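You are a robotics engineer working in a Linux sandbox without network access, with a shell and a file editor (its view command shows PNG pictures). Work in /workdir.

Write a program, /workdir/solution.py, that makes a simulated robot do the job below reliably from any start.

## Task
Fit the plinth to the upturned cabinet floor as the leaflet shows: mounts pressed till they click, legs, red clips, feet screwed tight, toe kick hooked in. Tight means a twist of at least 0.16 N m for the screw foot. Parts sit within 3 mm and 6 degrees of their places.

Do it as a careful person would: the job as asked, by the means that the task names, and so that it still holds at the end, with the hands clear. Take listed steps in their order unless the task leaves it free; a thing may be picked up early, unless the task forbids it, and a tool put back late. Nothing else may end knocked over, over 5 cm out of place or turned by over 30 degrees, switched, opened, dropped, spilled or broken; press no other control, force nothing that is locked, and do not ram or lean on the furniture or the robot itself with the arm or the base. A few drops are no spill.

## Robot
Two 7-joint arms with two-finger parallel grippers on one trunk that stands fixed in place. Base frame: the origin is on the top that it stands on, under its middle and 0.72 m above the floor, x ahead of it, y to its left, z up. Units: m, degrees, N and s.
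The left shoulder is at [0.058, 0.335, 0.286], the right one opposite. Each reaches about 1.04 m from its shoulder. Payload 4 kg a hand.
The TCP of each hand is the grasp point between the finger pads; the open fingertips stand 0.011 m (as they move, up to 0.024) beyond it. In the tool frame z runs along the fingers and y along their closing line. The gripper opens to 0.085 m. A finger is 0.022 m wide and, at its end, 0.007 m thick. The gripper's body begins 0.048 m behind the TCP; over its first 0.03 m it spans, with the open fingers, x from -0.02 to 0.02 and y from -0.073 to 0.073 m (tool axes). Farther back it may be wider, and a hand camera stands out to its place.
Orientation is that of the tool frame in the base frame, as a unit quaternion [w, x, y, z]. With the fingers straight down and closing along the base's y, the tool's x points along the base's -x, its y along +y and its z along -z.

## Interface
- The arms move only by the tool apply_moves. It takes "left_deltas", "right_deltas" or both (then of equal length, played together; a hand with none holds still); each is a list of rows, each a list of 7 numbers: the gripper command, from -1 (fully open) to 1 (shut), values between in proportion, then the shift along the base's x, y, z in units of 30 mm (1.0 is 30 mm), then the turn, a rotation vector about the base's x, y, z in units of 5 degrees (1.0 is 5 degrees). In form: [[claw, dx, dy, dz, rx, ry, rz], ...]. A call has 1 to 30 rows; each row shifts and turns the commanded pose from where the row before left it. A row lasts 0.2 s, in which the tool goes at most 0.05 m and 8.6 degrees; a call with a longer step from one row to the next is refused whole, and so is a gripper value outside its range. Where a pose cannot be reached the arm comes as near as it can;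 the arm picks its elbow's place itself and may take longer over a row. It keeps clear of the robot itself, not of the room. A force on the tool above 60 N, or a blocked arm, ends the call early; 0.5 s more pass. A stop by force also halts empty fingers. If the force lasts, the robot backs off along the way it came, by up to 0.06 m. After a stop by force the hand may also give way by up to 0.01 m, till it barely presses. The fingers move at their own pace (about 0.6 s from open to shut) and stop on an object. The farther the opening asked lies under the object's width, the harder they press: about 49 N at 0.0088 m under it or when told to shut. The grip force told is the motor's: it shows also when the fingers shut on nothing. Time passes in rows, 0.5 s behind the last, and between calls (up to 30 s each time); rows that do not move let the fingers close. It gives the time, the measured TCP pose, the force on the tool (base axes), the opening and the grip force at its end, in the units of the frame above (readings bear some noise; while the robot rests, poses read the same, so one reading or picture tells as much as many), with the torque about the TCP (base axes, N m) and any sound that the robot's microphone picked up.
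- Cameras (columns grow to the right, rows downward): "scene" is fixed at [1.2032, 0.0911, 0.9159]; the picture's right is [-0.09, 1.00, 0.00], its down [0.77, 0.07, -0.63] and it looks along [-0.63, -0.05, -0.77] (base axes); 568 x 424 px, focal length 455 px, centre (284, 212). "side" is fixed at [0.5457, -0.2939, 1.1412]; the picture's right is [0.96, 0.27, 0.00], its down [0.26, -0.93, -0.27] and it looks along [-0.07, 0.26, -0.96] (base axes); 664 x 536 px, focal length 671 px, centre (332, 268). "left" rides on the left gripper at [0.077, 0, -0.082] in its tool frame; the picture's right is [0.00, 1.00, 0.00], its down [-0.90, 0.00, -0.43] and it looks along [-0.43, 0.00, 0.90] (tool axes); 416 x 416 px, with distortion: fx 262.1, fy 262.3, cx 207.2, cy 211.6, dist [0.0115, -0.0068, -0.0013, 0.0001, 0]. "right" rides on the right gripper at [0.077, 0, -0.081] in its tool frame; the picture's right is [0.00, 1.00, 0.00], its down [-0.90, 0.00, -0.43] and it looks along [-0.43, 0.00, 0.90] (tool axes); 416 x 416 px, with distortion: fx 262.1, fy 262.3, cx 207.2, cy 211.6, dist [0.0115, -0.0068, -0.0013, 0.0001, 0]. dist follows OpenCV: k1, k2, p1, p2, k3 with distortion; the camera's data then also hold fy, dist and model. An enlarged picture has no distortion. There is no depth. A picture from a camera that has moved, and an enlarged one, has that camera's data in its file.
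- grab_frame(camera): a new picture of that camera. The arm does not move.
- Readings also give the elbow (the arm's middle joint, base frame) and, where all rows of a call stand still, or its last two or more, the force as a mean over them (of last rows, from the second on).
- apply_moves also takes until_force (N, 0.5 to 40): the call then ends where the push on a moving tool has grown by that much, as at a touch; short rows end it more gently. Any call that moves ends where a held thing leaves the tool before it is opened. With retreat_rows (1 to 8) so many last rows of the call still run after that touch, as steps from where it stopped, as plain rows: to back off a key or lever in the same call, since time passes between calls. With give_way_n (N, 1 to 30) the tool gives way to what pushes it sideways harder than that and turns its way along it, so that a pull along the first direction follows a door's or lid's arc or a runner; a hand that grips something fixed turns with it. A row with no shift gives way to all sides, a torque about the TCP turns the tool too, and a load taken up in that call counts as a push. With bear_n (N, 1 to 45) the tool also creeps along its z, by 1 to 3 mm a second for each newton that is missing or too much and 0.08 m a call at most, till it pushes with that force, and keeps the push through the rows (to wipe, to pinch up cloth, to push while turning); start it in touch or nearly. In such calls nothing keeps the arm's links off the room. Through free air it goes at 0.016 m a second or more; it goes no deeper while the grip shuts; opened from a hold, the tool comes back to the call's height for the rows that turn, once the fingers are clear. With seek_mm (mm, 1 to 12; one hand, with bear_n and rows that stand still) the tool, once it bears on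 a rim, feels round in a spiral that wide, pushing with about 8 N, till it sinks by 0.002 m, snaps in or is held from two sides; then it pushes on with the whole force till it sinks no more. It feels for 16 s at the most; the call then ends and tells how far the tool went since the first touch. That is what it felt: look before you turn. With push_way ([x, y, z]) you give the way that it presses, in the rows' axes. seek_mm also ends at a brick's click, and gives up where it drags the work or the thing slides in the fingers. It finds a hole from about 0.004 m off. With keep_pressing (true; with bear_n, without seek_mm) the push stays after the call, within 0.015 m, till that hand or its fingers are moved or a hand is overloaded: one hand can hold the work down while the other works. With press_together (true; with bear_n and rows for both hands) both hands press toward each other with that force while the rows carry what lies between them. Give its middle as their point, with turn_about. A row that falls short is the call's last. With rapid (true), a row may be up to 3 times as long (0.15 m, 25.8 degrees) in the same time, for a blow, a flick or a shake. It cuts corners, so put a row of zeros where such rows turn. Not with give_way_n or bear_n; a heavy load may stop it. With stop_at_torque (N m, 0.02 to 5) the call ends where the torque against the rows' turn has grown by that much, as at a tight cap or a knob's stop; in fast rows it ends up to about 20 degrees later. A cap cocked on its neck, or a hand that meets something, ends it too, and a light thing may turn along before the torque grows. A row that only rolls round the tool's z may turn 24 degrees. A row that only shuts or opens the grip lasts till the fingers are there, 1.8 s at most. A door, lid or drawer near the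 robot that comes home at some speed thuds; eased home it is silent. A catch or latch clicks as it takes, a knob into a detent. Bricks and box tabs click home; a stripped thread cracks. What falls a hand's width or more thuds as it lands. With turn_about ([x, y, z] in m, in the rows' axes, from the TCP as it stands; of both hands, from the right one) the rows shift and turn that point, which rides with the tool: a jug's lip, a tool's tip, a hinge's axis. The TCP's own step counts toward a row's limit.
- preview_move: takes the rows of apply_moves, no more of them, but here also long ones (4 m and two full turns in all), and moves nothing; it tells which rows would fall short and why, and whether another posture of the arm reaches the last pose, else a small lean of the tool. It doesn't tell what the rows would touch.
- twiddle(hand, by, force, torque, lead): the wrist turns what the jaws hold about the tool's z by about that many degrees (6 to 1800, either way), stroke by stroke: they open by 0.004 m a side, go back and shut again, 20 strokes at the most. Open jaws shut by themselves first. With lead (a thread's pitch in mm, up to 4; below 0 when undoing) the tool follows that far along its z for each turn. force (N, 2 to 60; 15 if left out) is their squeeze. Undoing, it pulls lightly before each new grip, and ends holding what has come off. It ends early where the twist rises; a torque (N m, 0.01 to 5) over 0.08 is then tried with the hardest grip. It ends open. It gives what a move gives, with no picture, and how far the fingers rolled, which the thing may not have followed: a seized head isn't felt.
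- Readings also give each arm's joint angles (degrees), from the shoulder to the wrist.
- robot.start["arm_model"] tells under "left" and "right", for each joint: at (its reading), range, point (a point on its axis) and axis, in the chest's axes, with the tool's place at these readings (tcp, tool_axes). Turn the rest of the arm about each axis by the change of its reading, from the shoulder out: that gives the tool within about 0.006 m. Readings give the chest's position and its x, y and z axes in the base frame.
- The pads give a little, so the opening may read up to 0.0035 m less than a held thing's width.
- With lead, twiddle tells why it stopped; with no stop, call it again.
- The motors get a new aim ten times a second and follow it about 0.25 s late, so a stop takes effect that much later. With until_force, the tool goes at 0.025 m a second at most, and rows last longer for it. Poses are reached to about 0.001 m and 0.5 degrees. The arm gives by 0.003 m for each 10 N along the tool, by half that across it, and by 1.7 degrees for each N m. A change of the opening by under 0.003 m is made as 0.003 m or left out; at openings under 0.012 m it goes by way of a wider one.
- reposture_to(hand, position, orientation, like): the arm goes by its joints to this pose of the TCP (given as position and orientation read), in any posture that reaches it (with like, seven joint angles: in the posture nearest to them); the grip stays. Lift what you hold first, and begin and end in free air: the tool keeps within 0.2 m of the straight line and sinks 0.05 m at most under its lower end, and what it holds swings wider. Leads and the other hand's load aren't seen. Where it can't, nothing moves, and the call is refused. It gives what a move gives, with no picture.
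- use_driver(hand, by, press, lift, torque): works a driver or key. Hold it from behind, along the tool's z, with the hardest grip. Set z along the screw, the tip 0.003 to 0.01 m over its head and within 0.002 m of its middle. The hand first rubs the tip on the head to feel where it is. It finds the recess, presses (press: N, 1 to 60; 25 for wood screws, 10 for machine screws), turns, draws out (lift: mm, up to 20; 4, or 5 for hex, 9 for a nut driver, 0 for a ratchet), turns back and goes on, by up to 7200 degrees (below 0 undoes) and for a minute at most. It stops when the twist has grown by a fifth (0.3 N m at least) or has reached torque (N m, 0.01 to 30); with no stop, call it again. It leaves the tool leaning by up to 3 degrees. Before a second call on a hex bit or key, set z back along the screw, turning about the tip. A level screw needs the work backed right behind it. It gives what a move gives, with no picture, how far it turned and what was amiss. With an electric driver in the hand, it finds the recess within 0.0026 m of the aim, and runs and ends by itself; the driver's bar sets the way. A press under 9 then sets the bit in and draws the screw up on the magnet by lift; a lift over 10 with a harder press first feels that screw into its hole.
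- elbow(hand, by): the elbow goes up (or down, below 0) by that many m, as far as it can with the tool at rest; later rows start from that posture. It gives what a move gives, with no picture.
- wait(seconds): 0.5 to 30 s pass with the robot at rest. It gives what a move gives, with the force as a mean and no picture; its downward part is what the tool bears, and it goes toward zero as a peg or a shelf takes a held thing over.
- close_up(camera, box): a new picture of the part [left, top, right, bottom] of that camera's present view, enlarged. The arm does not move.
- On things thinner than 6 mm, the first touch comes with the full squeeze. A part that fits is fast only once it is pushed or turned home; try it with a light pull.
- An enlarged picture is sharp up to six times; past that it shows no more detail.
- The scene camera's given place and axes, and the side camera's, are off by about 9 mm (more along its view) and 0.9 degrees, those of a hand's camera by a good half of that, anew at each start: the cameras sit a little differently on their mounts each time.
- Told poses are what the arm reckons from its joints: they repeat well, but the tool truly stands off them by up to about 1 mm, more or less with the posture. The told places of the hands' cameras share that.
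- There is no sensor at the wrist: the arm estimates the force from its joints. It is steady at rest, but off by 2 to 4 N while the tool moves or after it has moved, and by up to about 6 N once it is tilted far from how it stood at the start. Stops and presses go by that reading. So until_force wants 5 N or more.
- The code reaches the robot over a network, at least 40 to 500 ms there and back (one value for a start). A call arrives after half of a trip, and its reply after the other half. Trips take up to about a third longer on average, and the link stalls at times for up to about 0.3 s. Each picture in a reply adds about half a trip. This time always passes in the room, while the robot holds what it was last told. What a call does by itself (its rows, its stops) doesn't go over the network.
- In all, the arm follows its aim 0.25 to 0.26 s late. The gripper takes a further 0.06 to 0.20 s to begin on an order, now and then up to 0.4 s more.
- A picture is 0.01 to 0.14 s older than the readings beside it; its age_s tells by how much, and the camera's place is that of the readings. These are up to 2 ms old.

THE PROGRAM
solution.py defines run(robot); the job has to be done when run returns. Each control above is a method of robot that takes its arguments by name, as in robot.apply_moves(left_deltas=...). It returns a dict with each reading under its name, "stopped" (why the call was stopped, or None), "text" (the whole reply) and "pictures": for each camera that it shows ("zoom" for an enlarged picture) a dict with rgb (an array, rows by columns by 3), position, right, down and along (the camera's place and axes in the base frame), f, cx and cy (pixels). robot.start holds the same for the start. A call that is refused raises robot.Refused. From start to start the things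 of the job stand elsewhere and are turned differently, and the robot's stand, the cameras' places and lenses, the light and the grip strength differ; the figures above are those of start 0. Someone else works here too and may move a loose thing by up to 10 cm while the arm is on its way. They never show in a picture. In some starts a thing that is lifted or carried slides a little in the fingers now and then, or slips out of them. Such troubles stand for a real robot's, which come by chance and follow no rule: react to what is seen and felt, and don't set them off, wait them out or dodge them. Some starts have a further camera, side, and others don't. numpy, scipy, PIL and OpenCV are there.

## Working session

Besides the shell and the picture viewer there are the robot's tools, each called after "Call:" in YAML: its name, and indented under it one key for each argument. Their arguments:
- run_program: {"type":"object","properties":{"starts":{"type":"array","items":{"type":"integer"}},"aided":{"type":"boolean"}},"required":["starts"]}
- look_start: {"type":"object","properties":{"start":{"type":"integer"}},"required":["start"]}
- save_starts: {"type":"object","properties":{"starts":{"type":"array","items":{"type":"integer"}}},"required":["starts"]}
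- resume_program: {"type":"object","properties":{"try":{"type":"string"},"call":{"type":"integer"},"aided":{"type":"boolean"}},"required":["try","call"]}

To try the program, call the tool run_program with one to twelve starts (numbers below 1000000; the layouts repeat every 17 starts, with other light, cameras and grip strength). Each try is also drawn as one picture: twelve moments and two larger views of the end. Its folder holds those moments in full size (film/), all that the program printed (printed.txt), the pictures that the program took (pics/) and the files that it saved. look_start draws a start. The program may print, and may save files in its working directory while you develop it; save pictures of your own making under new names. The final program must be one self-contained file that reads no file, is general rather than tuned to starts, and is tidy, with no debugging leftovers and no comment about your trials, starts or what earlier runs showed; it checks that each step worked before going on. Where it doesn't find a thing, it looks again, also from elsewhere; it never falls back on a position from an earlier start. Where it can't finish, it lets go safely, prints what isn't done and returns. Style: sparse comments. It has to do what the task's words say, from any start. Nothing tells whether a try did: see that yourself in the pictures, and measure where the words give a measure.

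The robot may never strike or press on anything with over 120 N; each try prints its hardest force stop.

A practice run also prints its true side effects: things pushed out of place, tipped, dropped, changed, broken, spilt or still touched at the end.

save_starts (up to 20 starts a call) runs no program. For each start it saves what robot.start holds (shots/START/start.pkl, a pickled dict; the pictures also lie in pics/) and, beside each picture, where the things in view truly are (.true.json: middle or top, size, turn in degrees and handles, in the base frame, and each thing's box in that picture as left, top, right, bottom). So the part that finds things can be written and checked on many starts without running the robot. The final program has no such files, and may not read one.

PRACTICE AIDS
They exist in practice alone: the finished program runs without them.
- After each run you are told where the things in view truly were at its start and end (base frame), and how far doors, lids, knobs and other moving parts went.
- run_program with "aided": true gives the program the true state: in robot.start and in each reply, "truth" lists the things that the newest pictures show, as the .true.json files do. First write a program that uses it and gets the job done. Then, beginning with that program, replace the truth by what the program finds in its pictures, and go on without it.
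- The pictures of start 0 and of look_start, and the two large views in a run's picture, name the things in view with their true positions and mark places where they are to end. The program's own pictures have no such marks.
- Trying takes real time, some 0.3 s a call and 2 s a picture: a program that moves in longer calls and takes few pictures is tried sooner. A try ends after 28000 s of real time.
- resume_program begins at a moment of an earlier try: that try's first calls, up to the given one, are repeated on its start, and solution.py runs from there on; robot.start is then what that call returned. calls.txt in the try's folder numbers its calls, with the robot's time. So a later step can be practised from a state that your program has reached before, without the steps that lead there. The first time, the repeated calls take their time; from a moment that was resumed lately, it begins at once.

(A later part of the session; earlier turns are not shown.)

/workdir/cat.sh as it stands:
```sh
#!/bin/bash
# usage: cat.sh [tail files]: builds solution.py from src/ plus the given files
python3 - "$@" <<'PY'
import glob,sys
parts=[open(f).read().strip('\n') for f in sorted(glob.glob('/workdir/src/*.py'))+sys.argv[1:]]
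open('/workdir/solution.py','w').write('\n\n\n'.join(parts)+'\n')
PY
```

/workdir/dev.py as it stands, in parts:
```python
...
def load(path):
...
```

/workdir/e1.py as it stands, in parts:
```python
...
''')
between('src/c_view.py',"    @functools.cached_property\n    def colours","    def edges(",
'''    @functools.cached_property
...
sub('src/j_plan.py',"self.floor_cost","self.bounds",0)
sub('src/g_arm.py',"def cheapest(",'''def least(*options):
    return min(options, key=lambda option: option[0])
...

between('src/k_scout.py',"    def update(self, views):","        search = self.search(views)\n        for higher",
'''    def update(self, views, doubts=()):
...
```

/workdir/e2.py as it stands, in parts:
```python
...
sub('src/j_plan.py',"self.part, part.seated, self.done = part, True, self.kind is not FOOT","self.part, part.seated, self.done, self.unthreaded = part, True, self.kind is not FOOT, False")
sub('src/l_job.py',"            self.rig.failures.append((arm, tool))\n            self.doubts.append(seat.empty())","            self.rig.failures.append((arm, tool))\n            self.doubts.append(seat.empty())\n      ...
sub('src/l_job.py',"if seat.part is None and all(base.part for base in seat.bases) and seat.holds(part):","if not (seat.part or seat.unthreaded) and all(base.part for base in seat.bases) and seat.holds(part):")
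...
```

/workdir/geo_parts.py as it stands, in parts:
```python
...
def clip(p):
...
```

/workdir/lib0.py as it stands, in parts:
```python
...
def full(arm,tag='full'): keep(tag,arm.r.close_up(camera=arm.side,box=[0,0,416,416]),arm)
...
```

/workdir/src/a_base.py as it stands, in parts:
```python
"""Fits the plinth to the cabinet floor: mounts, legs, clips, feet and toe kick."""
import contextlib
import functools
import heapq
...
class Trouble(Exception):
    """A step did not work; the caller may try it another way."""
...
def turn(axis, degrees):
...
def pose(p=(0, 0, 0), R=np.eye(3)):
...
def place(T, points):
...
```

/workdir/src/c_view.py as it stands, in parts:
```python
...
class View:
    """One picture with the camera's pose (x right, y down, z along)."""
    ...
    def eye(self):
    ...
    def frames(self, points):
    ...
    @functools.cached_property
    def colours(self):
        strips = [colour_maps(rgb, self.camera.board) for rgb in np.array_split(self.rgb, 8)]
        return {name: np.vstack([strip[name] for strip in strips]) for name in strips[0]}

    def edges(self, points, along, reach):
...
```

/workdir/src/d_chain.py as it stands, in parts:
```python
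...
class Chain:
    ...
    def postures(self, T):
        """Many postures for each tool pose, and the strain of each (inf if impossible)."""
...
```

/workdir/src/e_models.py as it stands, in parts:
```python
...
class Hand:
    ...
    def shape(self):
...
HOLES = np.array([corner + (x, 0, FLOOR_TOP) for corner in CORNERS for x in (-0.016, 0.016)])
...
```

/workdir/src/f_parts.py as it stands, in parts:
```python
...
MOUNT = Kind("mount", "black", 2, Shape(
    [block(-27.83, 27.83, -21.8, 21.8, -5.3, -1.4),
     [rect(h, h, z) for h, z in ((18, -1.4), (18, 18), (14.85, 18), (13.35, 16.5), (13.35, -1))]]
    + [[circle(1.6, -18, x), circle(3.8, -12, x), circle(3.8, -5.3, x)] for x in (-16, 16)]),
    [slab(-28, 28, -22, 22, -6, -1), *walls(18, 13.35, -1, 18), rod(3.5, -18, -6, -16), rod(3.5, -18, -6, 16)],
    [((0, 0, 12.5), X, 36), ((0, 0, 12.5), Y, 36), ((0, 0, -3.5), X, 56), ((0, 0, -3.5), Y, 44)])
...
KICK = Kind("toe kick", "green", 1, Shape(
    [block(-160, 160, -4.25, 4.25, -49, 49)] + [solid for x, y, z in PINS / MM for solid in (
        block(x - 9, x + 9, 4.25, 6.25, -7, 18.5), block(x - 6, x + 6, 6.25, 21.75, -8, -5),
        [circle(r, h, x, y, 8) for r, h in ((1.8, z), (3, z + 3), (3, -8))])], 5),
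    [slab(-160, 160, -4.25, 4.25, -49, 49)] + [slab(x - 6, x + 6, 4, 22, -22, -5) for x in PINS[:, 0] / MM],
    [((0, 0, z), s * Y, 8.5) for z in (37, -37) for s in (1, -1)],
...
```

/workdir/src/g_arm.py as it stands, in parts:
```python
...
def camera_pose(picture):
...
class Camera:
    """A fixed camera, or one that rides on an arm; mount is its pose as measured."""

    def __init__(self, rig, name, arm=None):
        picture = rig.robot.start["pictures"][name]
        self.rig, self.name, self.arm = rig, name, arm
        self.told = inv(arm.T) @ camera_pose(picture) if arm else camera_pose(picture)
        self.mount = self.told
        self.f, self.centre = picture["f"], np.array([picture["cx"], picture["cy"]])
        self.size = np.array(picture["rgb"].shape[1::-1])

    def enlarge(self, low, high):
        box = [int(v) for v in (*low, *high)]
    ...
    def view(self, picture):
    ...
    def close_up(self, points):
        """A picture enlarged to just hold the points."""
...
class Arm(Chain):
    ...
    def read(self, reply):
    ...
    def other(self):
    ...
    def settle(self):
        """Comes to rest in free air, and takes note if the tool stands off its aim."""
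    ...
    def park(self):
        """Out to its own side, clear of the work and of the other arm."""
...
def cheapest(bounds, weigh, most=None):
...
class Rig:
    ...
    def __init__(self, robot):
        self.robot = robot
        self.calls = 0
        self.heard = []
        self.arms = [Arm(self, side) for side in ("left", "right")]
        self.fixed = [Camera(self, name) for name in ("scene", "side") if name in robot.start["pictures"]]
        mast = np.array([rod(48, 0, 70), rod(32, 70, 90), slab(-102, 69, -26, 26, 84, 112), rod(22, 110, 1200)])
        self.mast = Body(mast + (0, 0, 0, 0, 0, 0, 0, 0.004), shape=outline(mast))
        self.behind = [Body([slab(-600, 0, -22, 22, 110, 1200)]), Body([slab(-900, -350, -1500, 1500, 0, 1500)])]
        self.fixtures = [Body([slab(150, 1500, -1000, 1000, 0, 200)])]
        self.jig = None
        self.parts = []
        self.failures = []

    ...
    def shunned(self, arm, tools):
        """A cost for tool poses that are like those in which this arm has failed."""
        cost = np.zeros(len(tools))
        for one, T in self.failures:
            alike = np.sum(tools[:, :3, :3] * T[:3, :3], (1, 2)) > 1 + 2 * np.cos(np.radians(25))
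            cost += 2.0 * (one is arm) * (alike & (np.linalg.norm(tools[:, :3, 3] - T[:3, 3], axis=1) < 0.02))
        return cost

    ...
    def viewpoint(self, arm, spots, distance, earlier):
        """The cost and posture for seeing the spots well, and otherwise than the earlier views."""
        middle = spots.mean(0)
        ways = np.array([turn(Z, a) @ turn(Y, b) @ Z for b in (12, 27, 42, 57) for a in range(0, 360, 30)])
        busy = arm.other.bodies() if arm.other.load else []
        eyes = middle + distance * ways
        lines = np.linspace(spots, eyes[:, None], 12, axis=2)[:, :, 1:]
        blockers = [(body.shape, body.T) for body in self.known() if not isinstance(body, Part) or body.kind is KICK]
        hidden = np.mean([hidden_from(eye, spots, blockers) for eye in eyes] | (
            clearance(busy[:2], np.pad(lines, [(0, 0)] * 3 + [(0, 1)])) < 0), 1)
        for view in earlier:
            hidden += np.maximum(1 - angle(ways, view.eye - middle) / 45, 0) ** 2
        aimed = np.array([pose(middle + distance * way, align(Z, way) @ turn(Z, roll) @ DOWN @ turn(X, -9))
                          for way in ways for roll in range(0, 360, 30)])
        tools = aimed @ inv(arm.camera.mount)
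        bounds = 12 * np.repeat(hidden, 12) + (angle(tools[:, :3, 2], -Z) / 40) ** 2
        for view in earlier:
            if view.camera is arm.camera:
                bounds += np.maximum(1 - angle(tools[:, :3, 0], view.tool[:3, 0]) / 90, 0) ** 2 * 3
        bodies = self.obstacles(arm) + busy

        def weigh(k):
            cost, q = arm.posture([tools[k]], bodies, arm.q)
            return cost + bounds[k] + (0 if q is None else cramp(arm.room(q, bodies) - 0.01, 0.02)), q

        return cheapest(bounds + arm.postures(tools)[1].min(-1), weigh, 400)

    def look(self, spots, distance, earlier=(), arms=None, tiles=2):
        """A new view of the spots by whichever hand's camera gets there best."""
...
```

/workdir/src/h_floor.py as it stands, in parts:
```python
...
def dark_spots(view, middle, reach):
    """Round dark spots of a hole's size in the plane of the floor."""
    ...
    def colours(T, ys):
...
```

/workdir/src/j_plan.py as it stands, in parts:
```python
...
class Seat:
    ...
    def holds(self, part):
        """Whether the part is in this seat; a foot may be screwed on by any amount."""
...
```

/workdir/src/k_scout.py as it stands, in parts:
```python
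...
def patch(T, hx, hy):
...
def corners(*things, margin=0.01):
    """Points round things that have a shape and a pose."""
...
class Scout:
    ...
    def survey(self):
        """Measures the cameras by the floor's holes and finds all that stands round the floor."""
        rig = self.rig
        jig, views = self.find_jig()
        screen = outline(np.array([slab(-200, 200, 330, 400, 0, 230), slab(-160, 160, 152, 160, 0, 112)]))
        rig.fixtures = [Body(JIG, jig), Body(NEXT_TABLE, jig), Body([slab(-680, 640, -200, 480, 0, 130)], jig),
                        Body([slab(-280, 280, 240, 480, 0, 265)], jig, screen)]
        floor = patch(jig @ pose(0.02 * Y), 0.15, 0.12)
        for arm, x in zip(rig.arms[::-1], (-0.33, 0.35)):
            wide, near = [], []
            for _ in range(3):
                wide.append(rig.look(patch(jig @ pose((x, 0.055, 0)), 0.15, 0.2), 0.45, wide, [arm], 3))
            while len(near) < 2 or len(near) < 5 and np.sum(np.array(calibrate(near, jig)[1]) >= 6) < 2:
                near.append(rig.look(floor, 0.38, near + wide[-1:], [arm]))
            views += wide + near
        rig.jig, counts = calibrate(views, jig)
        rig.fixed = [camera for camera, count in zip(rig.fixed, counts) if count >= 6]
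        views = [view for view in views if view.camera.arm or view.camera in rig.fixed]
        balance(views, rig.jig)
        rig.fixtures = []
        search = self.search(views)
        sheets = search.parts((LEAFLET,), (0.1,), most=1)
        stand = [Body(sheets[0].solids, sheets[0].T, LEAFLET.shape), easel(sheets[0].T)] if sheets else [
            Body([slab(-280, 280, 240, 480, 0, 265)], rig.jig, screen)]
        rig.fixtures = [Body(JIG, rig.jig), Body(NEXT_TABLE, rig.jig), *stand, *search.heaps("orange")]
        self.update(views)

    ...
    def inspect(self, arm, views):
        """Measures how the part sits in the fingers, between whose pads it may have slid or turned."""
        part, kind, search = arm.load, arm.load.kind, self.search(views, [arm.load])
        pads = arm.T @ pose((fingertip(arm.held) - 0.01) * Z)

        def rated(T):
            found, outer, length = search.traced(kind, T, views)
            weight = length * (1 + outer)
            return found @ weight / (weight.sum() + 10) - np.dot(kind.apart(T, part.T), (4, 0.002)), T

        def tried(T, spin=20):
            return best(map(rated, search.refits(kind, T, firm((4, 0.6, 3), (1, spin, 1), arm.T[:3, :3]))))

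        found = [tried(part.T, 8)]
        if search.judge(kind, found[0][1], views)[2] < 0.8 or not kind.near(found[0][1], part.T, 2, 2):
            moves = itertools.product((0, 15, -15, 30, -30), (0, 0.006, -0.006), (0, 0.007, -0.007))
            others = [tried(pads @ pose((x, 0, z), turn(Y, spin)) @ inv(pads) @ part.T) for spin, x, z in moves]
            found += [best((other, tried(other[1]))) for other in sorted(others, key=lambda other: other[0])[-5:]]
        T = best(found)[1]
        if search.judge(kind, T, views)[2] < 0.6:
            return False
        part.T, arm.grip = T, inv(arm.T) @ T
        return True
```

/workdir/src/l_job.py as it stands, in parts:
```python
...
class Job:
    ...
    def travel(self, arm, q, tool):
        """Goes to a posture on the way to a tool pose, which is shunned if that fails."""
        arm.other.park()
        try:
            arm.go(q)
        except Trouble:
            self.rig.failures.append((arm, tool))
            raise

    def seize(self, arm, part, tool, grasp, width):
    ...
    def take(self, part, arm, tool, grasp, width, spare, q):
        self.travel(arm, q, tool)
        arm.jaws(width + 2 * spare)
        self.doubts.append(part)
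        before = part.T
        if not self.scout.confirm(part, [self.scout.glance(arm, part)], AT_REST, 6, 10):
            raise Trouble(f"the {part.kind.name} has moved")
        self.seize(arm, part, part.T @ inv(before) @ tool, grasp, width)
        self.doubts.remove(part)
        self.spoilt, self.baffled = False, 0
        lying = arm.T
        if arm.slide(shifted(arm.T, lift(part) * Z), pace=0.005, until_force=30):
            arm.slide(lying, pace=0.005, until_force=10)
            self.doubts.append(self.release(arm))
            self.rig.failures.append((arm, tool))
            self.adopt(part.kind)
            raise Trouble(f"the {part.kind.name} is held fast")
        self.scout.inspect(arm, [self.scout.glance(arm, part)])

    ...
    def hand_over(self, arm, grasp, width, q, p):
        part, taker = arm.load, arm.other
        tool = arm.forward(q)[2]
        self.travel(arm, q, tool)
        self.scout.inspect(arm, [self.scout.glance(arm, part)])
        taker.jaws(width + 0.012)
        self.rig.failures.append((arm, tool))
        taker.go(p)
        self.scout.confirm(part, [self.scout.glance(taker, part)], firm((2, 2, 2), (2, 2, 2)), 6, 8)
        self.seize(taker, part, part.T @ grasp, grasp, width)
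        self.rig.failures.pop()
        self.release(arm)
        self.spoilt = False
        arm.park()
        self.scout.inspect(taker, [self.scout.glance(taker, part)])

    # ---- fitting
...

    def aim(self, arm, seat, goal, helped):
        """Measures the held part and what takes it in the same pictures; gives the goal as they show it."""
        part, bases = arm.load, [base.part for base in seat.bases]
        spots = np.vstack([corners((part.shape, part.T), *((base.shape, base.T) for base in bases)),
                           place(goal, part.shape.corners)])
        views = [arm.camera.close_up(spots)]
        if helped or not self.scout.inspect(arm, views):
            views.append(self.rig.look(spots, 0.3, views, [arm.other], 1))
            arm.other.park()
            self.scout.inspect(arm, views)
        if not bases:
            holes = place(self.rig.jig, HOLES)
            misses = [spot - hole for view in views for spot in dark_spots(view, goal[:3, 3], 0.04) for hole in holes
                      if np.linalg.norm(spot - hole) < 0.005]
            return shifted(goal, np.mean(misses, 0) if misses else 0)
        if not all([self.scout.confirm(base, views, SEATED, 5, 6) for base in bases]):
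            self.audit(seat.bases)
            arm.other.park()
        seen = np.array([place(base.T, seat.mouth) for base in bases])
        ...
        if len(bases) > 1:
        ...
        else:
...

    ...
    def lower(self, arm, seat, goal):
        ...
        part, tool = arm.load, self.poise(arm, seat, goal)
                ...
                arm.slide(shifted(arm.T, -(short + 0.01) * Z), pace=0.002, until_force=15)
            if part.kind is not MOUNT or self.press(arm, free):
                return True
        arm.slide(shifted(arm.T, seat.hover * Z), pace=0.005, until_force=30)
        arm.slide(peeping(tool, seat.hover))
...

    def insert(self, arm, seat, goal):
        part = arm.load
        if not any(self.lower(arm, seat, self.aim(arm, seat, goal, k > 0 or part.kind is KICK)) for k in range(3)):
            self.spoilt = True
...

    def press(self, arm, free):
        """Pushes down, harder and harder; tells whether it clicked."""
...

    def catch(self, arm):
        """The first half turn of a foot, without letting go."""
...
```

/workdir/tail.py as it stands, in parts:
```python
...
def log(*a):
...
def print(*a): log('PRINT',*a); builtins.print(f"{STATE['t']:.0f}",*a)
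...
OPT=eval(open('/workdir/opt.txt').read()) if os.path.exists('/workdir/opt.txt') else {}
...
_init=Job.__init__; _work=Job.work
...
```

View /workdir/v/a.png

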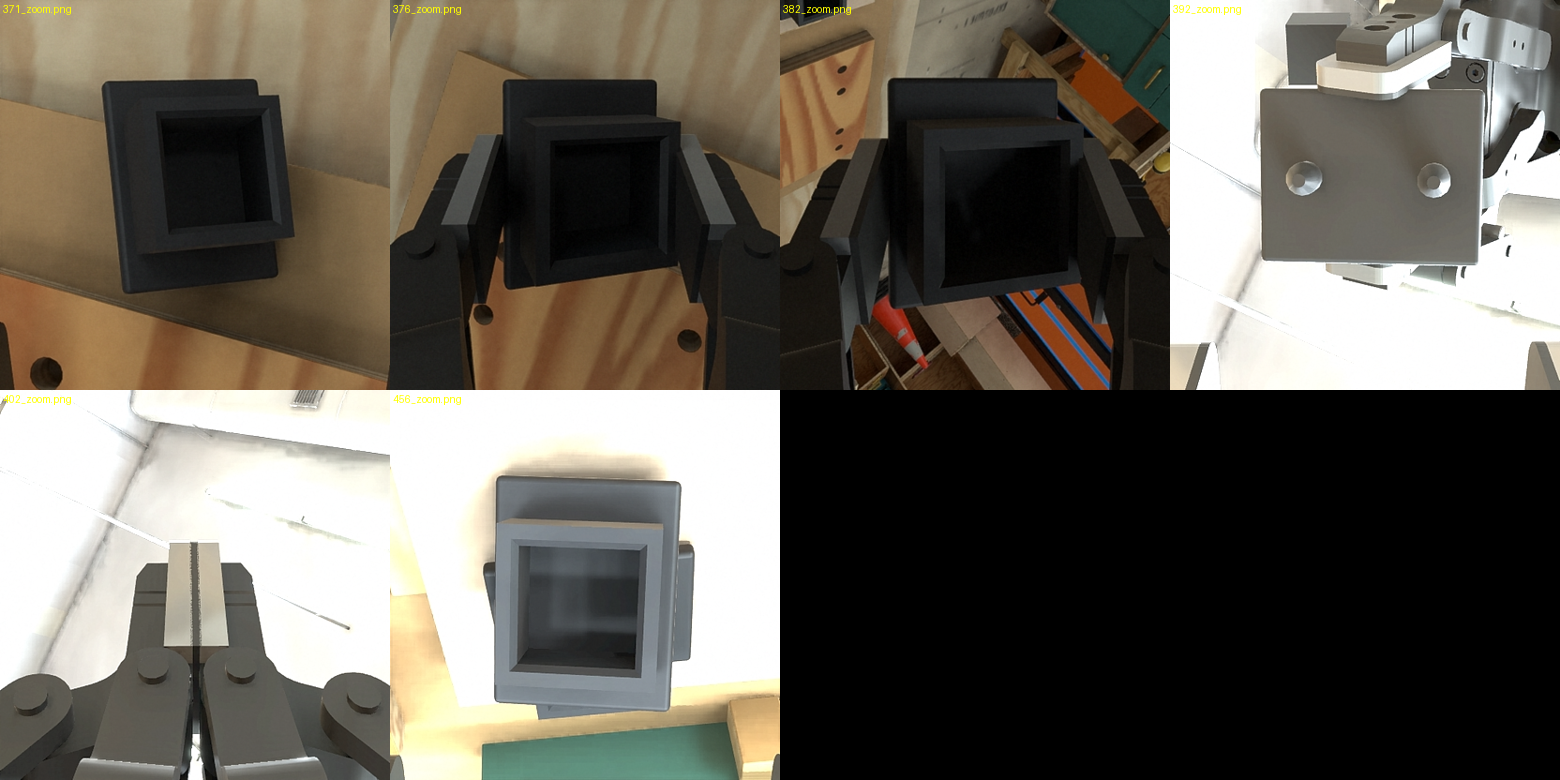

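```bash
cd /workdir && cat dev.py | head -40; cat tail.py; cat > t29.py <<'EOF'
from dev import *
import json
from PIL import Image
class Cam: arm=None
def V(n,board=None):
    j=json.load(open(f'runs/023_start89/pics/{n:03d}_zoom.json')); j['rgb']=np.array(Image.open(f'runs/023_start89/pics/{n:03d}_zoom.png').convert('RGB'))
    c=Cam(); c.mount=camera_pose(j); c.board=board
    return View(j,c,np.eye(4))
jig=pose((0.4985,-0.0106,0),turn(Z,45))
for n in (71,72,73,74,78,79,80,81,127,128,130,131,134,136,137,138):
    v=V(n); holes=place(jig,HOLES); s=dark_spots(v,jig[:3,3],0.26)
    print(n,'in frame',v.frames(holes).sum(),'spots',len(s),'near holes',sum(np.linalg.norm(s-h,axis=1).min()<.015 for h in holes) if len(s) else 0)
v=V(456,np.log(np.array([259.,259,200])))
print({k:int(m[150:300,130:150].mean()) for k,m in v.colours.items()})
EOF
python3 t29.py; python3 mt.py 023_start89 4 390 71-81
```

```text
import glob,pickle,sys,time
import numpy as np
np.set_printoptions(precision=4,suppress=True,linewidth=170)
for _f in sorted(glob.glob('/workdir/src/*.py')): exec(compile(open(_f).read(),_f,'exec'),globals())
from show import sheet
def overlay(view,items,scale=1):
    im=np.clip(255*(view.rgb/255)**0.6,0,255).astype(np.uint8)
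    if scale!=1: im=cv2.resize(im,None,fx=scale,fy=scale,interpolation=cv2.INTER_CUBIC)
    for shape,T in items:
        P,_,ol=in_sight(shape,T,view); ol=ol.any(1)
        for p,o in zip((view.project(P)+.5)*scale-.5,ol):
            cv2.circle(im,(int(p[0]*16),int(p[1]*16)),12,(0,255,0) if o else (0,200,255),-1,cv2.LINE_AA,4)
    return im
class FakeCam:
    def __init__(s,name,told): s.name=name; s.told=s.mount=told; s.arm=name in('left','right')
CH=[Chain([.06,.33,.2858]),Chain([.06,-.33,.2858])]
def load(path):
    D=pickle.load(open(path,'rb')); cams={}; views=[]
    for d in D['views']:
        c=cams.setdefault(d['cam'],FakeCam(d['cam'],d['told'])); v=View(d['pic'],c,d['tool'])
        v.hands=[(hand(w).shape,T) for w,T in d['hands']]; v.links=np.vstack([x for c,q in zip(CH,d['q']) for x in Arm.links(c,q)[:2]]); v.q=d['q']; views.append(v)
    return views,D['truth']
def u8(v): return np.clip(v.rgb,0,255).astype(np.uint8)
ALL=list(range(16))+[50]
def survey(s):
    d,J,m=pickle.load(open(f'/workdir/data/{s}.pkl','rb')); vs,tr=load(d+'/survey.pkl')
    for v in vs: v.camera.mount=m[v.camera.name]; v.T=v.tool@v.camera.mount
    return vs,tr,J
def crops(views,items,centre,r=.06,size=230,mask=None):
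    out=[]
    for k,v in enumerate(views):
        if not v.shows(np.array([centre]))[0]: continue
        c=v.project(np.array(centre)); h=r*v.f/v.depth(np.array(centre)); s=size/2/h
        A=np.array([[s,0,size/2-s*c[0]],[0,s,size/2-s*c[1]]])
        rgb=255*(v.rgb/255)**.7
        if mask is not None: rgb=rgb*(.5+.5*mask[v][...,None]/255)
        im=np.ascontiguousarray(np.clip(cv2.warpAffine(rgb,A,(size,size)),0,255).astype(np.uint8))
        for (shape,T),col in zip(items,[(0,255,0),(255,0,255),(255,255,0)]*9):
            for p in v.project(in_sight(shape,T,v)[0])*s+A[:,2]: cv2.circle(im,(int(p[0]*16),int(p[1]*16)),10,col,-1,cv2.LINE_AA,4)
        out.append((k,im))
import resource,pickle,time,os,traceback,builtins
LOGF=open('log.txt','w'); CALLF=open('mycalls.txt','w')
np.set_printoptions(precision=1,suppress=True,linewidth=200)
T0=time.time(); STATE={'t':0,'truth':{},'n':0,'off':0}
def log(*a):
    for f in (LOGF,CALLF): builtins.print(f"[{STATE['t']:.0f}s #{STATE['rig'].calls if 'rig' in STATE else 0}]",*a,file=f,flush=True)
def print(*a): log('PRINT',*a); builtins.print(f"{STATE['t']:.0f}",*a)
KINDS={k.name:k for k in (MOUNT,LEG,CLIP,FOOT,KICK,LEAFLET)}
KN={'leg mount':MOUNT,'square plinth leg':LEG,'toe kick clip':CLIP,'screw foot':FOOT,'toe kick':KICK,'plinth leaflet':LEAFLET}
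CEN={CLIP:(0,-.0105,0),KICK:(0,.0087,0),LEAFLET:turn(X,30)@(0,.022,0)}
def versus(kind,T):
    c=place(T,CEN.get(kind,(0,0,0))); ts=[t for t in STATE['truth'].values() if KN.get(t['name']) is kind]
    if not ts: return ''
    t=min(ts,key=lambda t:np.linalg.norm(c-t['centre'])); n=360/len(kind.turns)
    return f"err {(c-t['centre'])*1e3} tilt {angle(T[:3,2],Z):.1f}/{t['tilt']} yaw {0 if kind.round else (heading(T[:3,0])-t['yaw']+n/2)%n-n/2:.1f}"
def injig(T): return (place(inv(STATE['rig'].jig),T[:3,3])*1e3).round(1) if STATE['rig'].jig is not None else T[:3,3]*1e3
_call=Rig.call
def call(self,name,**k):
    STATE['rig']=self
    try: r=_call(self,name,**k)
    except Trouble as e: log('REFUSED',name,e); raise
    STATE['t']=r.get('time_s',STATE['t'])
    if r.get('truth'): STATE['truth']=dict(enumerate(r['truth']))
    extra={a:v for a,v in r.items() if a.startswith('the ') or a=='heard'}
    side=k.get('hand') or ('left' if 'left_deltas' in k else 'right' if 'right_deltas' in k else None)
    txt=f"{name} {side or ''} "+str({a:v for a,v in k.items() if a in ('until_force','seek_mm','by','camera')})
    if side:
        arm=self.arms[side=='right']; txt+=f" p {injig(arm.T)} F {arm.force} w {arm.width*1e3:.1f} q {arm.q.round()}"
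    builtins.print(f"[{STATE['t']:.0f}s #{self.calls}]   ",txt,r.get('stopped') or '',extra or '',file=CALLF,flush=True)
    if name=='twiddle': log('twiddle',r['text'][-420:].replace('\n',' | ')) if OPT.get('tw') else 0
    if any('leant' in a or 'heard' in a and v!='snap' for a,v in extra.items()) or r.get('stopped') and not any(w in r['stopped'] for w in ('as much as was asked','torque asked')): log('NOTE',name,side,r.get('stopped'),extra)
    return r
Rig.call=call
def snap(view,items,tag,crop=None):
    im=np.ascontiguousarray(np.clip(255*(view.rgb/255)**0.6,0,255).astype(np.uint8))
    for (shape,T),col in zip(items,[(0,255,0),(255,0,255)]+[(255,255,0)]*30):
        for p in view.project(in_sight(shape,T,view)[0]): cv2.circle(im,(int(p[0]*16),int(p[1]*16)),12,col,-1,cv2.LINE_AA,4)
    cv2.imwrite(f"f{STATE['rig'].calls:04d}_{tag}.jpg",im[...,::-1],[cv2.IMWRITE_JPEG_QUALITY,88])
def keep(views,tag,**more):
    pickle.dump(dict(views=[dict(pic={**v.pic,'rgb':cv2.imencode('.png',v.pic['rgb'])[1]},cam=v.camera.name,told=v.camera.told,mount=v.camera.mount,board=getattr(v.camera,'board',None),tool=v.tool,hands=v.state[0],q=v.state[1]) for v in views],truth=list(STATE['truth'].values()),jig=STATE['rig'].jig,**more),open(f"p{STATE['rig'].calls:04d}_{tag}.pkl",'wb'))
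_view=Camera.view
def view(self,picture):
    v=_view(self,picture); v.pic={a:picture[a] for a in ('rgb','f','cx','cy')}; v.state=[(a.width,a.T) for a in self.rig.arms],[a.q for a in self.rig.arms]; return v
Camera.view=view
_follow=Search.follow
def follow(self,kind,T,stiffness):
    got=[]; judge=self.judge; self.judge=lambda k,P,v:(got.append((judge(k,P,v),P)),got[-1][0])[1]
    r=_follow(self,kind,T,stiffness); del self.judge; j,P=max(got,key=lambda g:g[0][0]); P=kind.nearest(P,T)
    who=traceback.extract_stack(limit=3)[1].name
    if who!='update' or r[0] is None:
        log(f"  {who} {kind.name} {'ok' if r[0] is not None else 'NONE'} col {j[1]:.2f} out {j[2]:.2f} w {j[3]:.1f} moved {(P[:3,3]-T[:3,3])*1e3} {rotvec(P[:3,:3]@T[:3,:3].T)}",versus(kind,P))
    if who!='update' and (who!='inspect' or r[0] is not None or STATE.get('lastbad')!=STATE['rig'].calls):
        if r[0] is None: STATE['lastbad']=STATE['rig'].calls
        STATE['n']+=1
        for i,v in enumerate(self.views): snap(v,[(kind.shape,P)],f"{STATE['n']}{who}{i}")
        keep(self.views,f"{STATE['n']}{who}",kind=kind.name,T=T,stiffness=stiffness,found=P,known=[(b.kind.name,b.T) for b in self.known if isinstance(b,Part)])
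    return r
Search.follow=follow
_inspect=Scout.inspect
def inspect(self,arm,views):
    part=arm.load; T=part.T; t=time.process_time(); r=_inspect(self,arm,views); P=part.T
    j=self.search(views,[part]).judge(part.kind,P,views)
    log(f"  inspect {part.kind.name} {'ok' if r else 'NONE'} col {j[1]:.2f} out {j[2]:.2f} w {j[3]:.1f} moved {(P[:3,3]-T[:3,3])*1e3} {rotvec(P[:3,:3]@T[:3,:3].T)} cpu {time.process_time()-t:.0f}",versus(part.kind,P))
    STATE['n']+=1
    for i,v in enumerate(views): snap(v,[(part.kind.shape,P)],f"{STATE['n']}inspect{i}")
    keep(views,f"{STATE['n']}inspect",kind=part.kind.name,T=T,found=P,held=arm.held,armT=arm.T,known=[(b.kind.name,b.T) for b in self.rig.parts if b is not part])
    return r
Scout.inspect=inspect
_update=Scout.update
def update(self,views,doubts=()):
    before=list(self.rig.parts); t=time.process_time(); keep(views,'update',known=[(b.kind.name,b.T,b.seated) for b in before]); _update(self,views,doubts)
    log(f"update cpu {time.process_time()-t:.0f} missing {self.missing()} gone",[p.kind.name for p in before if p not in self.rig.parts],'new',[(p.kind.name,injig(p.T).round().astype(int).tolist(),round(angle(p.T[:3,2],Z))) for p in self.rig.parts if p not in before])
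Scout.update=update
def traced(cls,name,tell):
    f=getattr(cls,name)
    def g(self,*a,**k):
        log(name,tell(self,*a)); return f(self,*a,**k)
    setattr(cls,name,g)
traced(Job,'seize',lambda s,arm,part,tool,grasp,width:f"{arm.side} {part.kind.name} at {injig(part.T)} tilt {tilt(tool):.0f} grasp tilt {tilt(grasp):.0f} width {width*1e3:.0f}")
traced(Job,'insert',lambda s,arm,seat,goal:f"{arm.side} {seat.kind.name} at {injig(seat.T)} tilt {tilt(arm.T):.0f}")
for n in ('hand_over','set_down','lose','let_go'): traced(Job,n,lambda s,arm,*a:arm.side)
traced(Job,'tighten',lambda s,seat:injig(seat.T)); traced(Job,'audit',lambda s,x:len(x)); traced(Job,'clearing',lambda s,t:''); traced(Scout,'rescan',lambda s,m,*a:injig(pose(m)))
_slide=Arm.slide
def slide(self,T,pace=0.04,**o):
    r=_slide(self,T,pace,**o)
    if o.get('until_force') in (8,9) and self.load: log('  contact',f"{(self.T[2,3]-T[2,3])*1e3-8:.1f}",'' if r else 'NO STOP',(self.T[:2,3]-T[:2,3])*1e3)
    return r
Arm.slide=slide
_press=Job.press
def press(self,arm,free):
    top=[0]; _r=arm.read
    def read(reply): _r(reply); top[0]=max(top[0],arm.force[2]-free[2])
    arm.read=read
    try: r=_press(self,arm,free)
    finally: del arm.read
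    log('  press',r,f"{top[0]:.0f} N"); return r
Job.press=press
_aim=Job.aim
def aim(self,arm,seat,goal,helped):
    r=_aim(self,arm,seat,goal,helped); log('  aim',(r[:3,3]-goal[:3,3])*1e3,rotvec(r[:3,:3]@goal[:3,:3].T)); return r
Job.aim=aim
def save(job):
    rig=job.rig; idx=lambda p:None if p is None else rig.parts.index(p)
    cams=rig.fixed+[a.camera for a in rig.arms]
    pickle.dump(dict(start=STATE['start'],calls=rig.calls,jig=rig.jig,cams={c.name:(c.mount,c.board) for c in cams},
        fixtures=[(b.solids,b.T,b.shape is not None) for b in rig.fixtures],parts=[(p.kind.name,p.T,p.seated) for p in rig.parts],
        seats=[(idx(s.part),s.done) for s in job.seats],arms=[(a.claw,idx(a.load),a.grip,a.held) for a in rig.arms]),open(f'c{rig.calls:04d}.pkl','wb'))
_step=Job.step
def step(self):
    if self.seats and all(x.load is None or x.load in self.rig.parts for x in self.rig.arms) and not self.doubts:
        STATE['rig'].call('wait',seconds=.5); save(self); log('==',f"real {time.time()-T0:.0f} cpu {time.process_time():.0f} rss {resource.getrusage(0).ru_maxrss//1024}")
        w=[s for s in self.seats if not s.done]
        if OPT.get('until') and w and w[0].kind.name==OPT['until']: raise Stuck('dev stop')
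    return _step(self)
Job.step=step
OPT=eval(open('/workdir/opt.txt').read()) if os.path.exists('/workdir/opt.txt') else {}
if os.path.exists('/workdir/data/grasps.pkl'):
    for n,g in pickle.load(open('/workdir/data/grasps.pkl','rb')).items(): KINDS[n].__dict__['grasps']=g
DROP={'n':-1,'plan':None,'now':None}
def drop(arm,stage):
    if arm.load and DROP['now']==stage:
        DROP['now']=None; log('INJECT drop',arm.load.kind.name,'stage',stage,injig(arm.load.T))
        for c in (max(-1,1-2*(arm.held+.012)/.085),1): r=arm.rig.call('apply_moves',**{arm.side+'_deltas':[[c,0,0,0,0,0,0]]})
        arm.checked(r)
if OPT.get('drop'):
    _take=Job.take; _swing=Arm.swing; _aim2=Job.aim; _lower=Job.lower
    def take(self,part,arm,*a):
        if DROP['plan'] is None:
            DROP['rng']=g=np.random.default_rng(int(abs(self.rig.jig[0,3])*1e9)); DROP['plan']={int(k):int(g.choice([0,1,1,1,2,2])) for k in g.choice(14+OPT['drop'],OPT['drop'],replace=False)}
            DROP['kick']=g.random()<OPT.get('kick',0); log('PLAN',DROP['plan'],DROP['kick'])
        _take(self,part,arm,*a); DROP['n']+=1; DROP['now']=DROP['plan'].get(DROP['n']) if part.kind is not KICK else None
        if part.kind is KICK and DROP['kick']: DROP['kick']=False; DROP['now']=int(DROP['rng'].choice([0,1,1,2]))
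        drop(arm,0)
    def swing(self,start,goal):
        if self.load and DROP['now']==1:
            _swing(self,start,start+DROP['rng'].uniform(.3,.9)*(goal-start)); drop(self,1)
        return _swing(self,start,goal)
    def aim2(self,arm,*a): drop(arm,2); return _aim2(self,arm,*a)
    Job.take,Arm.swing,Job.aim=take,swing,aim2
_init=Job.__init__; _work=Job.work
def init(self,robot):
    self.resumed=None
    if robot.start.get('time_s',0)>0:
        t=robot.start['time_s']; C=self.resumed=pickle.load(open(OPT['resume'],'rb'))
        class Proxy:
            start=C['start']
            def __getattr__(s,n): return getattr(robot,n)
        _init(self,Proxy()); rig=self.rig; STATE['start']=C['start']; rig.jig=C['jig']; rig.calls=C['calls']
        rig.fixed=[c for c in rig.fixed if c.name in C['cams']]
        for c in rig.fixed+[a.camera for a in rig.arms]: c.mount,c.board=C['cams'][c.name]
        rig.fixtures=[Body(s,T,(LEAFLET.shape if len(s)==1 else outline(s)) if sh else None) for s,T,sh in C['fixtures']]
        for n,T,seated in C['parts']: rig.parts.append(Part(KINDS[n],T)); rig.parts[-1].seated=seated
        self.seats=layout(rig.jig)
        for s,(i,done) in zip(self.seats,C['seats']): s.part,s.done=None if i is None else rig.parts[i],done
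        for a,(claw,i,grip,held) in zip(rig.arms,C['arms']): a.claw,a.load,a.grip,a.held=claw,None if i is None else rig.parts[i],grip,held; a.read(robot.start); a.aim=a.T
    else:
        STATE['start']={k:v for k,v in robot.start.items() if k!='truth'}; STATE['start']['pictures']={n:{**p,'rgb':np.broadcast_to(np.uint8(0),p['rgb'].shape[:2]+(0,))} for n,p in robot.start['pictures'].items()}
        _init(self,robot)
    STATE['rig']=self.rig
def work(self):
    try:
        if OPT.get('exp'): exec(open(OPT['exp']).read(),{**globals(),'job':self})
        else: _work(self)
    except (Trouble,Stuck): raise
    except Exception: log(traceback.format_exc()); raise
    finally: log('END',f"real {time.time()-T0:.0f} cpu {time.process_time():.0f} done",sum(s.done for s in self.seats))
Job.__init__,Job.work=init,work
71 in frame 1 spots 1 near holes 1
72 in frame 3 spots 6 near holes 3
73 in frame 4 spots 4 near holes 4
74 in frame 0 spots 0 near holes 0
78 in frame 4 spots 4 near holes 4
79 in frame 0 spots 0 near holes 0
80 in frame 1 spots 1 near holes 1
81 in frame 3 spots 5 near holes 3
127 in frame 2 spots 2 near holes 2
128 in frame 2 spots 0 near holes 0
130 in frame 4 spots 6 near holes 4
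131 in frame 0 spots 0 near holes 0
134 in frame 2 spots 2 near holes 2
136 in frame 2 spots 2 near holes 1
137 in frame 3 spots 3 near holes 2
138 in frame 2 spots 7 near holes 1
{'black': 154, 'grey': 155, 'white': 0, 'red': 0, 'green': 0, 'orange': 0}
```

View /workdir/v/a.png

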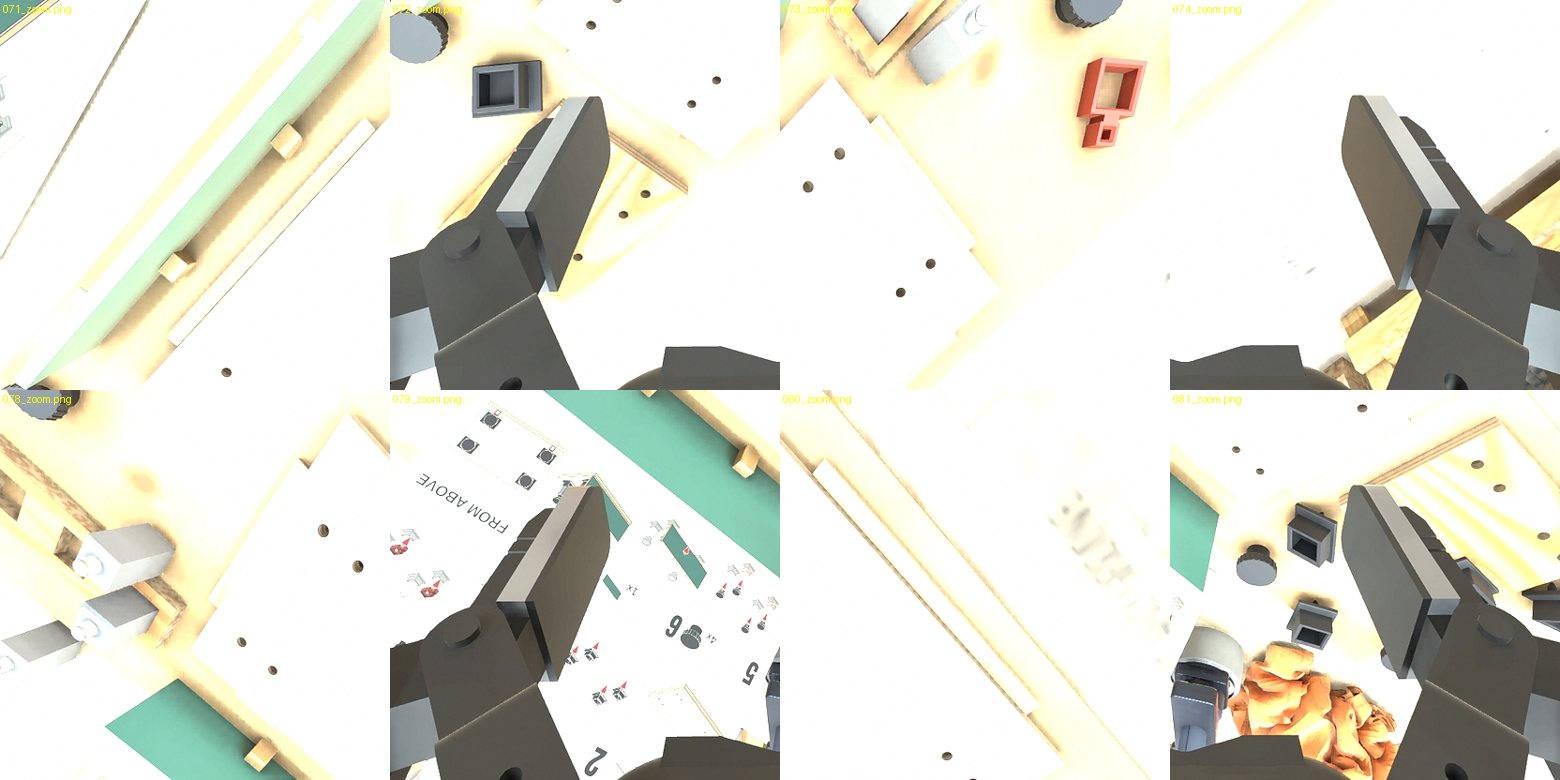

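```bash
cd /workdir && cp -r src src_bak7 && cat > rep.py <<'EOF'
def rep(f,a,b):
    s=open(f).read()
    assert s.count(a)==1,(f,a,s.count(a))
    open(f,'w').write(s.replace(a,b))
EOF
python3 - <<'EOF'
from rep import rep
rep('src/c_view.py','''    def colours(self):
        strips''','''    def colours(self):
        if self.camera.dazzled:
            return collections.defaultdict(lambda: np.full(self.size[::-1], 128, np.uint8))
        strips''')
rep('src/a_base.py','import contextlib\n','import collections\nimport contextlib\n')
rep('src/g_arm.py','''    """A fixed camera, or one that rides on an arm; mount is its pose as measured."""
''','''    """A fixed camera, or one on an arm; mount is its pose as measured. A dazzled one shows edges but no colours."""
''')
rep('src/g_arm.py','''        self.size = np.array(picture["rgb"].shape[1::-1])
''','''        self.size = np.array(picture["rgb"].shape[1::-1])
        self.dazzled = np.median(picture["rgb"]) > 220
''')
rep('src/g_arm.py','''        self.fixed = [Camera(self, name) for name in ("scene", "side") if name in robot.start["pictures"]]
''','''        fixed = [Camera(self, name) for name in ("scene", "side") if name in robot.start["pictures"]]
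        self.fixed = [camera for camera in fixed if not camera.dazzled]
''')
rep('src/g_arm.py','''        """A cost for tool poses that are like those in which this arm has failed."""
        cost = np.zeros(len(tools))
''','''        """A cost for poor sight, and for tool poses that are like those in which this arm has failed."""
        cost = np.full(len(tools), 3.0 * arm.camera.dazzled)
''')
rep('src/g_arm.py','''        return cheapest(bounds + arm.postures(tools)[1].min(-1), weigh, 400)
''','''        bounds += 20 * arm.camera.dazzled
        return cheapest(bounds + arm.postures(tools)[1].min(-1), weigh, 400)
''')
rep('src/k_scout.py','''            wide, near = [], []
            for _ in range(3):
                wide.append(rig.look(patch(jig @ pose((x, 0.055, 0)), 0.15, 0.2), 0.45, wide, [arm], 3))
''','''            wide, near, seer = [], [], arm.other if arm.camera.dazzled else arm
            for _ in range(3):
                wide.append(rig.look(patch(jig @ pose((x, 0.055, 0)), 0.15, 0.2), 0.45, wide, [seer], 3))
''')
rep('src/k_scout.py','''        views = [view for view in views if view.camera.arm or view.camera in rig.fixed]
''','''        views = [view for view in views if view.camera in rig.fixed or view.camera.arm and not view.camera.dazzled]
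''')
rep('src/k_scout.py','''        part, kind, search = arm.load, arm.load.kind, self.search(views, [arm.load])
        pads =''','''        if arm.load.kind is KICK and len(views) < 2:
            return False  # its own hand sees it only edge-on
        part, kind, search = arm.load, arm.load.kind, self.search(views, [arm.load])
        pads =''')
rep('src/l_job.py','''            raise Trouble(f"the {part.kind.name} has moved")
''','''            self.rig.failures.append((arm, tool))
            raise Trouble(f"the {part.kind.name} has moved")
''')
rep('src/l_job.py','''        arm.park()
        self.scout.inspect(taker,''','''        arm.park()
        taker.settle()
        self.scout.inspect(taker,''')
rep('src/l_job.py','''    def aim(self, arm, seat, goal, helped):
        """Measures the held part and what takes it in the same pictures; gives the goal as they show it."""
        part, bases = arm.load, [base.part for base in seat.bases]
        spots = np.vstack([corners((part.shape, part.T), *((base.shape, base.T) for base in bases)),
                           place(goal, part.shape.corners)])
        views = [arm.camera.close_up(spots)]
        if helped or not self.scout.inspect(arm, views):
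            views.append(self.rig.look(spots, 0.3, views, [arm.other], 1))
            arm.other.park()
            self.scout.inspect(arm, views)
''','''    def measure(self, arm, spots, helped=False):
        """Pictures of the spots, by the other hand too if need be; the held part is measured in them."""
        views = [arm.camera.close_up(spots)]
        if helped or not self.scout.inspect(arm, views):
            views.append(self.rig.look(spots, 0.3, views, [arm.other], 1))
            arm.other.park()
            self.scout.inspect(arm, views)
        return views

    def aim(self, arm, seat, goal, helped):
        """Measures the held part and what takes it in the same pictures; gives the goal as they show it."""
        part, bases = arm.load, [base.part for base in seat.bases]
        spots = corners((part.shape, part.T), *((base.shape, base.T) for base in bases))
        views = self.measure(arm, np.vstack([spots, place(goal, part.shape.corners)]), helped)
''')
rep('src/l_job.py','''            if part.kind is not MOUNT or self.press(arm, free):
                return True
''','''            if self.press(arm, free) if part.kind is MOUNT else part.kind is not KICK or self.hooked(arm, seat):
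                return True
''')
rep('src/l_job.py','''self.aim(arm, seat, goal, k > 0 or part.kind is KICK))''','''self.aim(arm, seat, goal, k > 0))''')
rep('src/l_job.py','''    def catch(self, arm):''','''    def hooked(self, arm, seat):
        """Whether the toe kick, still held, is seen to hang in its clips."""
        self.measure(arm, corners((arm.load.shape, arm.load.T)))
        return seat.holds(arm.load)

    def catch(self, arm):''')
EOF
sed -n '/def lower/,/def press/p' src/l_job.py
```

```text
    def lower(self, arm, seat, goal):
        """Slides the held part into its seat; tells whether it went in."""
        part, tool = arm.load, self.poise(arm, seat, goal)
        free = arm.force
        self.rig.heard.clear()
        arm.slide(shifted(tool, -0.008 * Z), pace=0.002, until_force=9)
        short = part.T[2, 3] - goal[2, 3]
        if short < max(seat.depth - 0.006, 0.003):
            # Once in, a part that binds is pushed on: pulling it back would draw out the part under it.
            if short > 0.003:
                arm.slide(shifted(arm.T, -(short + 0.01) * Z), pace=0.002, until_force=15)
            if self.press(arm, free) if part.kind is MOUNT else part.kind is not KICK or self.hooked(arm, seat):
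                return True
        arm.slide(shifted(arm.T, seat.hover * Z), pace=0.005, until_force=30)
        arm.slide(peeping(tool, seat.hover))
        return False

    def insert(self, arm, seat, goal):
        part = arm.load
        if not any(self.lower(arm, seat, self.aim(arm, seat, goal, k > 0)) for k in range(3)):
            self.spoilt = True
            raise Trouble(f"the {part.kind.name} did not go in")
        if part.kind is FOOT:
            self.catch(arm)
        elif part.kind is KICK:
            arm.slide(shifted(arm.T, (seat.T - part.T)[:3, 3] * (1, 1, 0)), pace=0.001, until_force=8)
        self.release(arm)
        part.T = part.kind.nearest(seat.T, part.T)
        if not self.scout.confirm(part, [self.scout.glance(arm, part)], SEATED, 4, 6) and part.kind is not MOUNT:
            self.doubts.append(part)
            raise Trouble(f"the {part.kind.name} is not seen in its place")
        seat.fill(part)

    def press(self, arm, free):
```

```bash
cd /workdir && python3 - <<'EOF'
from rep import rep
rep('src/l_job.py','''            if self.press(arm, free) if part.kind is MOUNT else part.kind is not KICK or self.hooked(arm, seat):
''','''            if self.home(arm, seat, free):
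''')
rep('src/l_job.py','''    def hooked(self, arm, seat):
        """Whether the toe kick, still held, is seen to hang in its clips."""
        self.measure(arm, corners((arm.load.shape, arm.load.T)))
        return seat.holds(arm.load)

''','')
rep('src/l_job.py','''    def press(self, arm, free):''','''    def home(self, arm, seat, free):
        """Whether the held part may be let go: a mount once it clicks, the toe kick once it is seen in its clips."""
        if seat.kind is not KICK:
            return seat.kind is not MOUNT or self.press(arm, free)
        with contextlib.suppress(Trouble):
            self.measure(arm, corners((arm.load.shape, arm.load.T)))
        return seat.holds(arm.load)

    def press(self, arm, free):''')
rep('tail.py',"cams={c.name:(c.mount,c.board) for c in cams}","cams={c.name:(c.mount,getattr(c,'board',None)) for c in cams}")
rep('tail.py','''    STATE['t']=r.get('time_s',STATE['t'])
''','''    STATE['t']=r.get('time_s',STATE['t'])
    if name=='close_up' and k['camera']==STATE.get('dazzle'): p=r['pictures']['zoom']; p['rgb']=np.clip(p['rgb']*3.2,0,255).astype(np.uint8)
''')
rep('tail.py','''        _init(self,robot)
    STATE''','''        P=robot.start['pictures']; h=int(abs(P['scene']['position'][0])*1e4+.5)%4
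        if OPT.get('dazzle') and max(np.median(p['rgb']) for p in P.values())<220 and h<3:
            STATE['dazzle']=n=('left','right','left')[h]; P[n]['rgb']=np.clip(P[n]['rgb']*3.2,0,255).astype(np.uint8); print('DAZZLE',n)
        _init(self,robot)
    STATE''')
rep('dev.py',"s.arm=name in('left','right')","s.arm=name in('left','right'); s.dazzled=False")
EOF
echo "{'dazzle':1}" > opt.txt; ./cat.sh tail.py; awk 'length>120' src/*.py; python3 -c "import ast;ast.parse(open('solution.py').read())"
```

```text
(no output)
```

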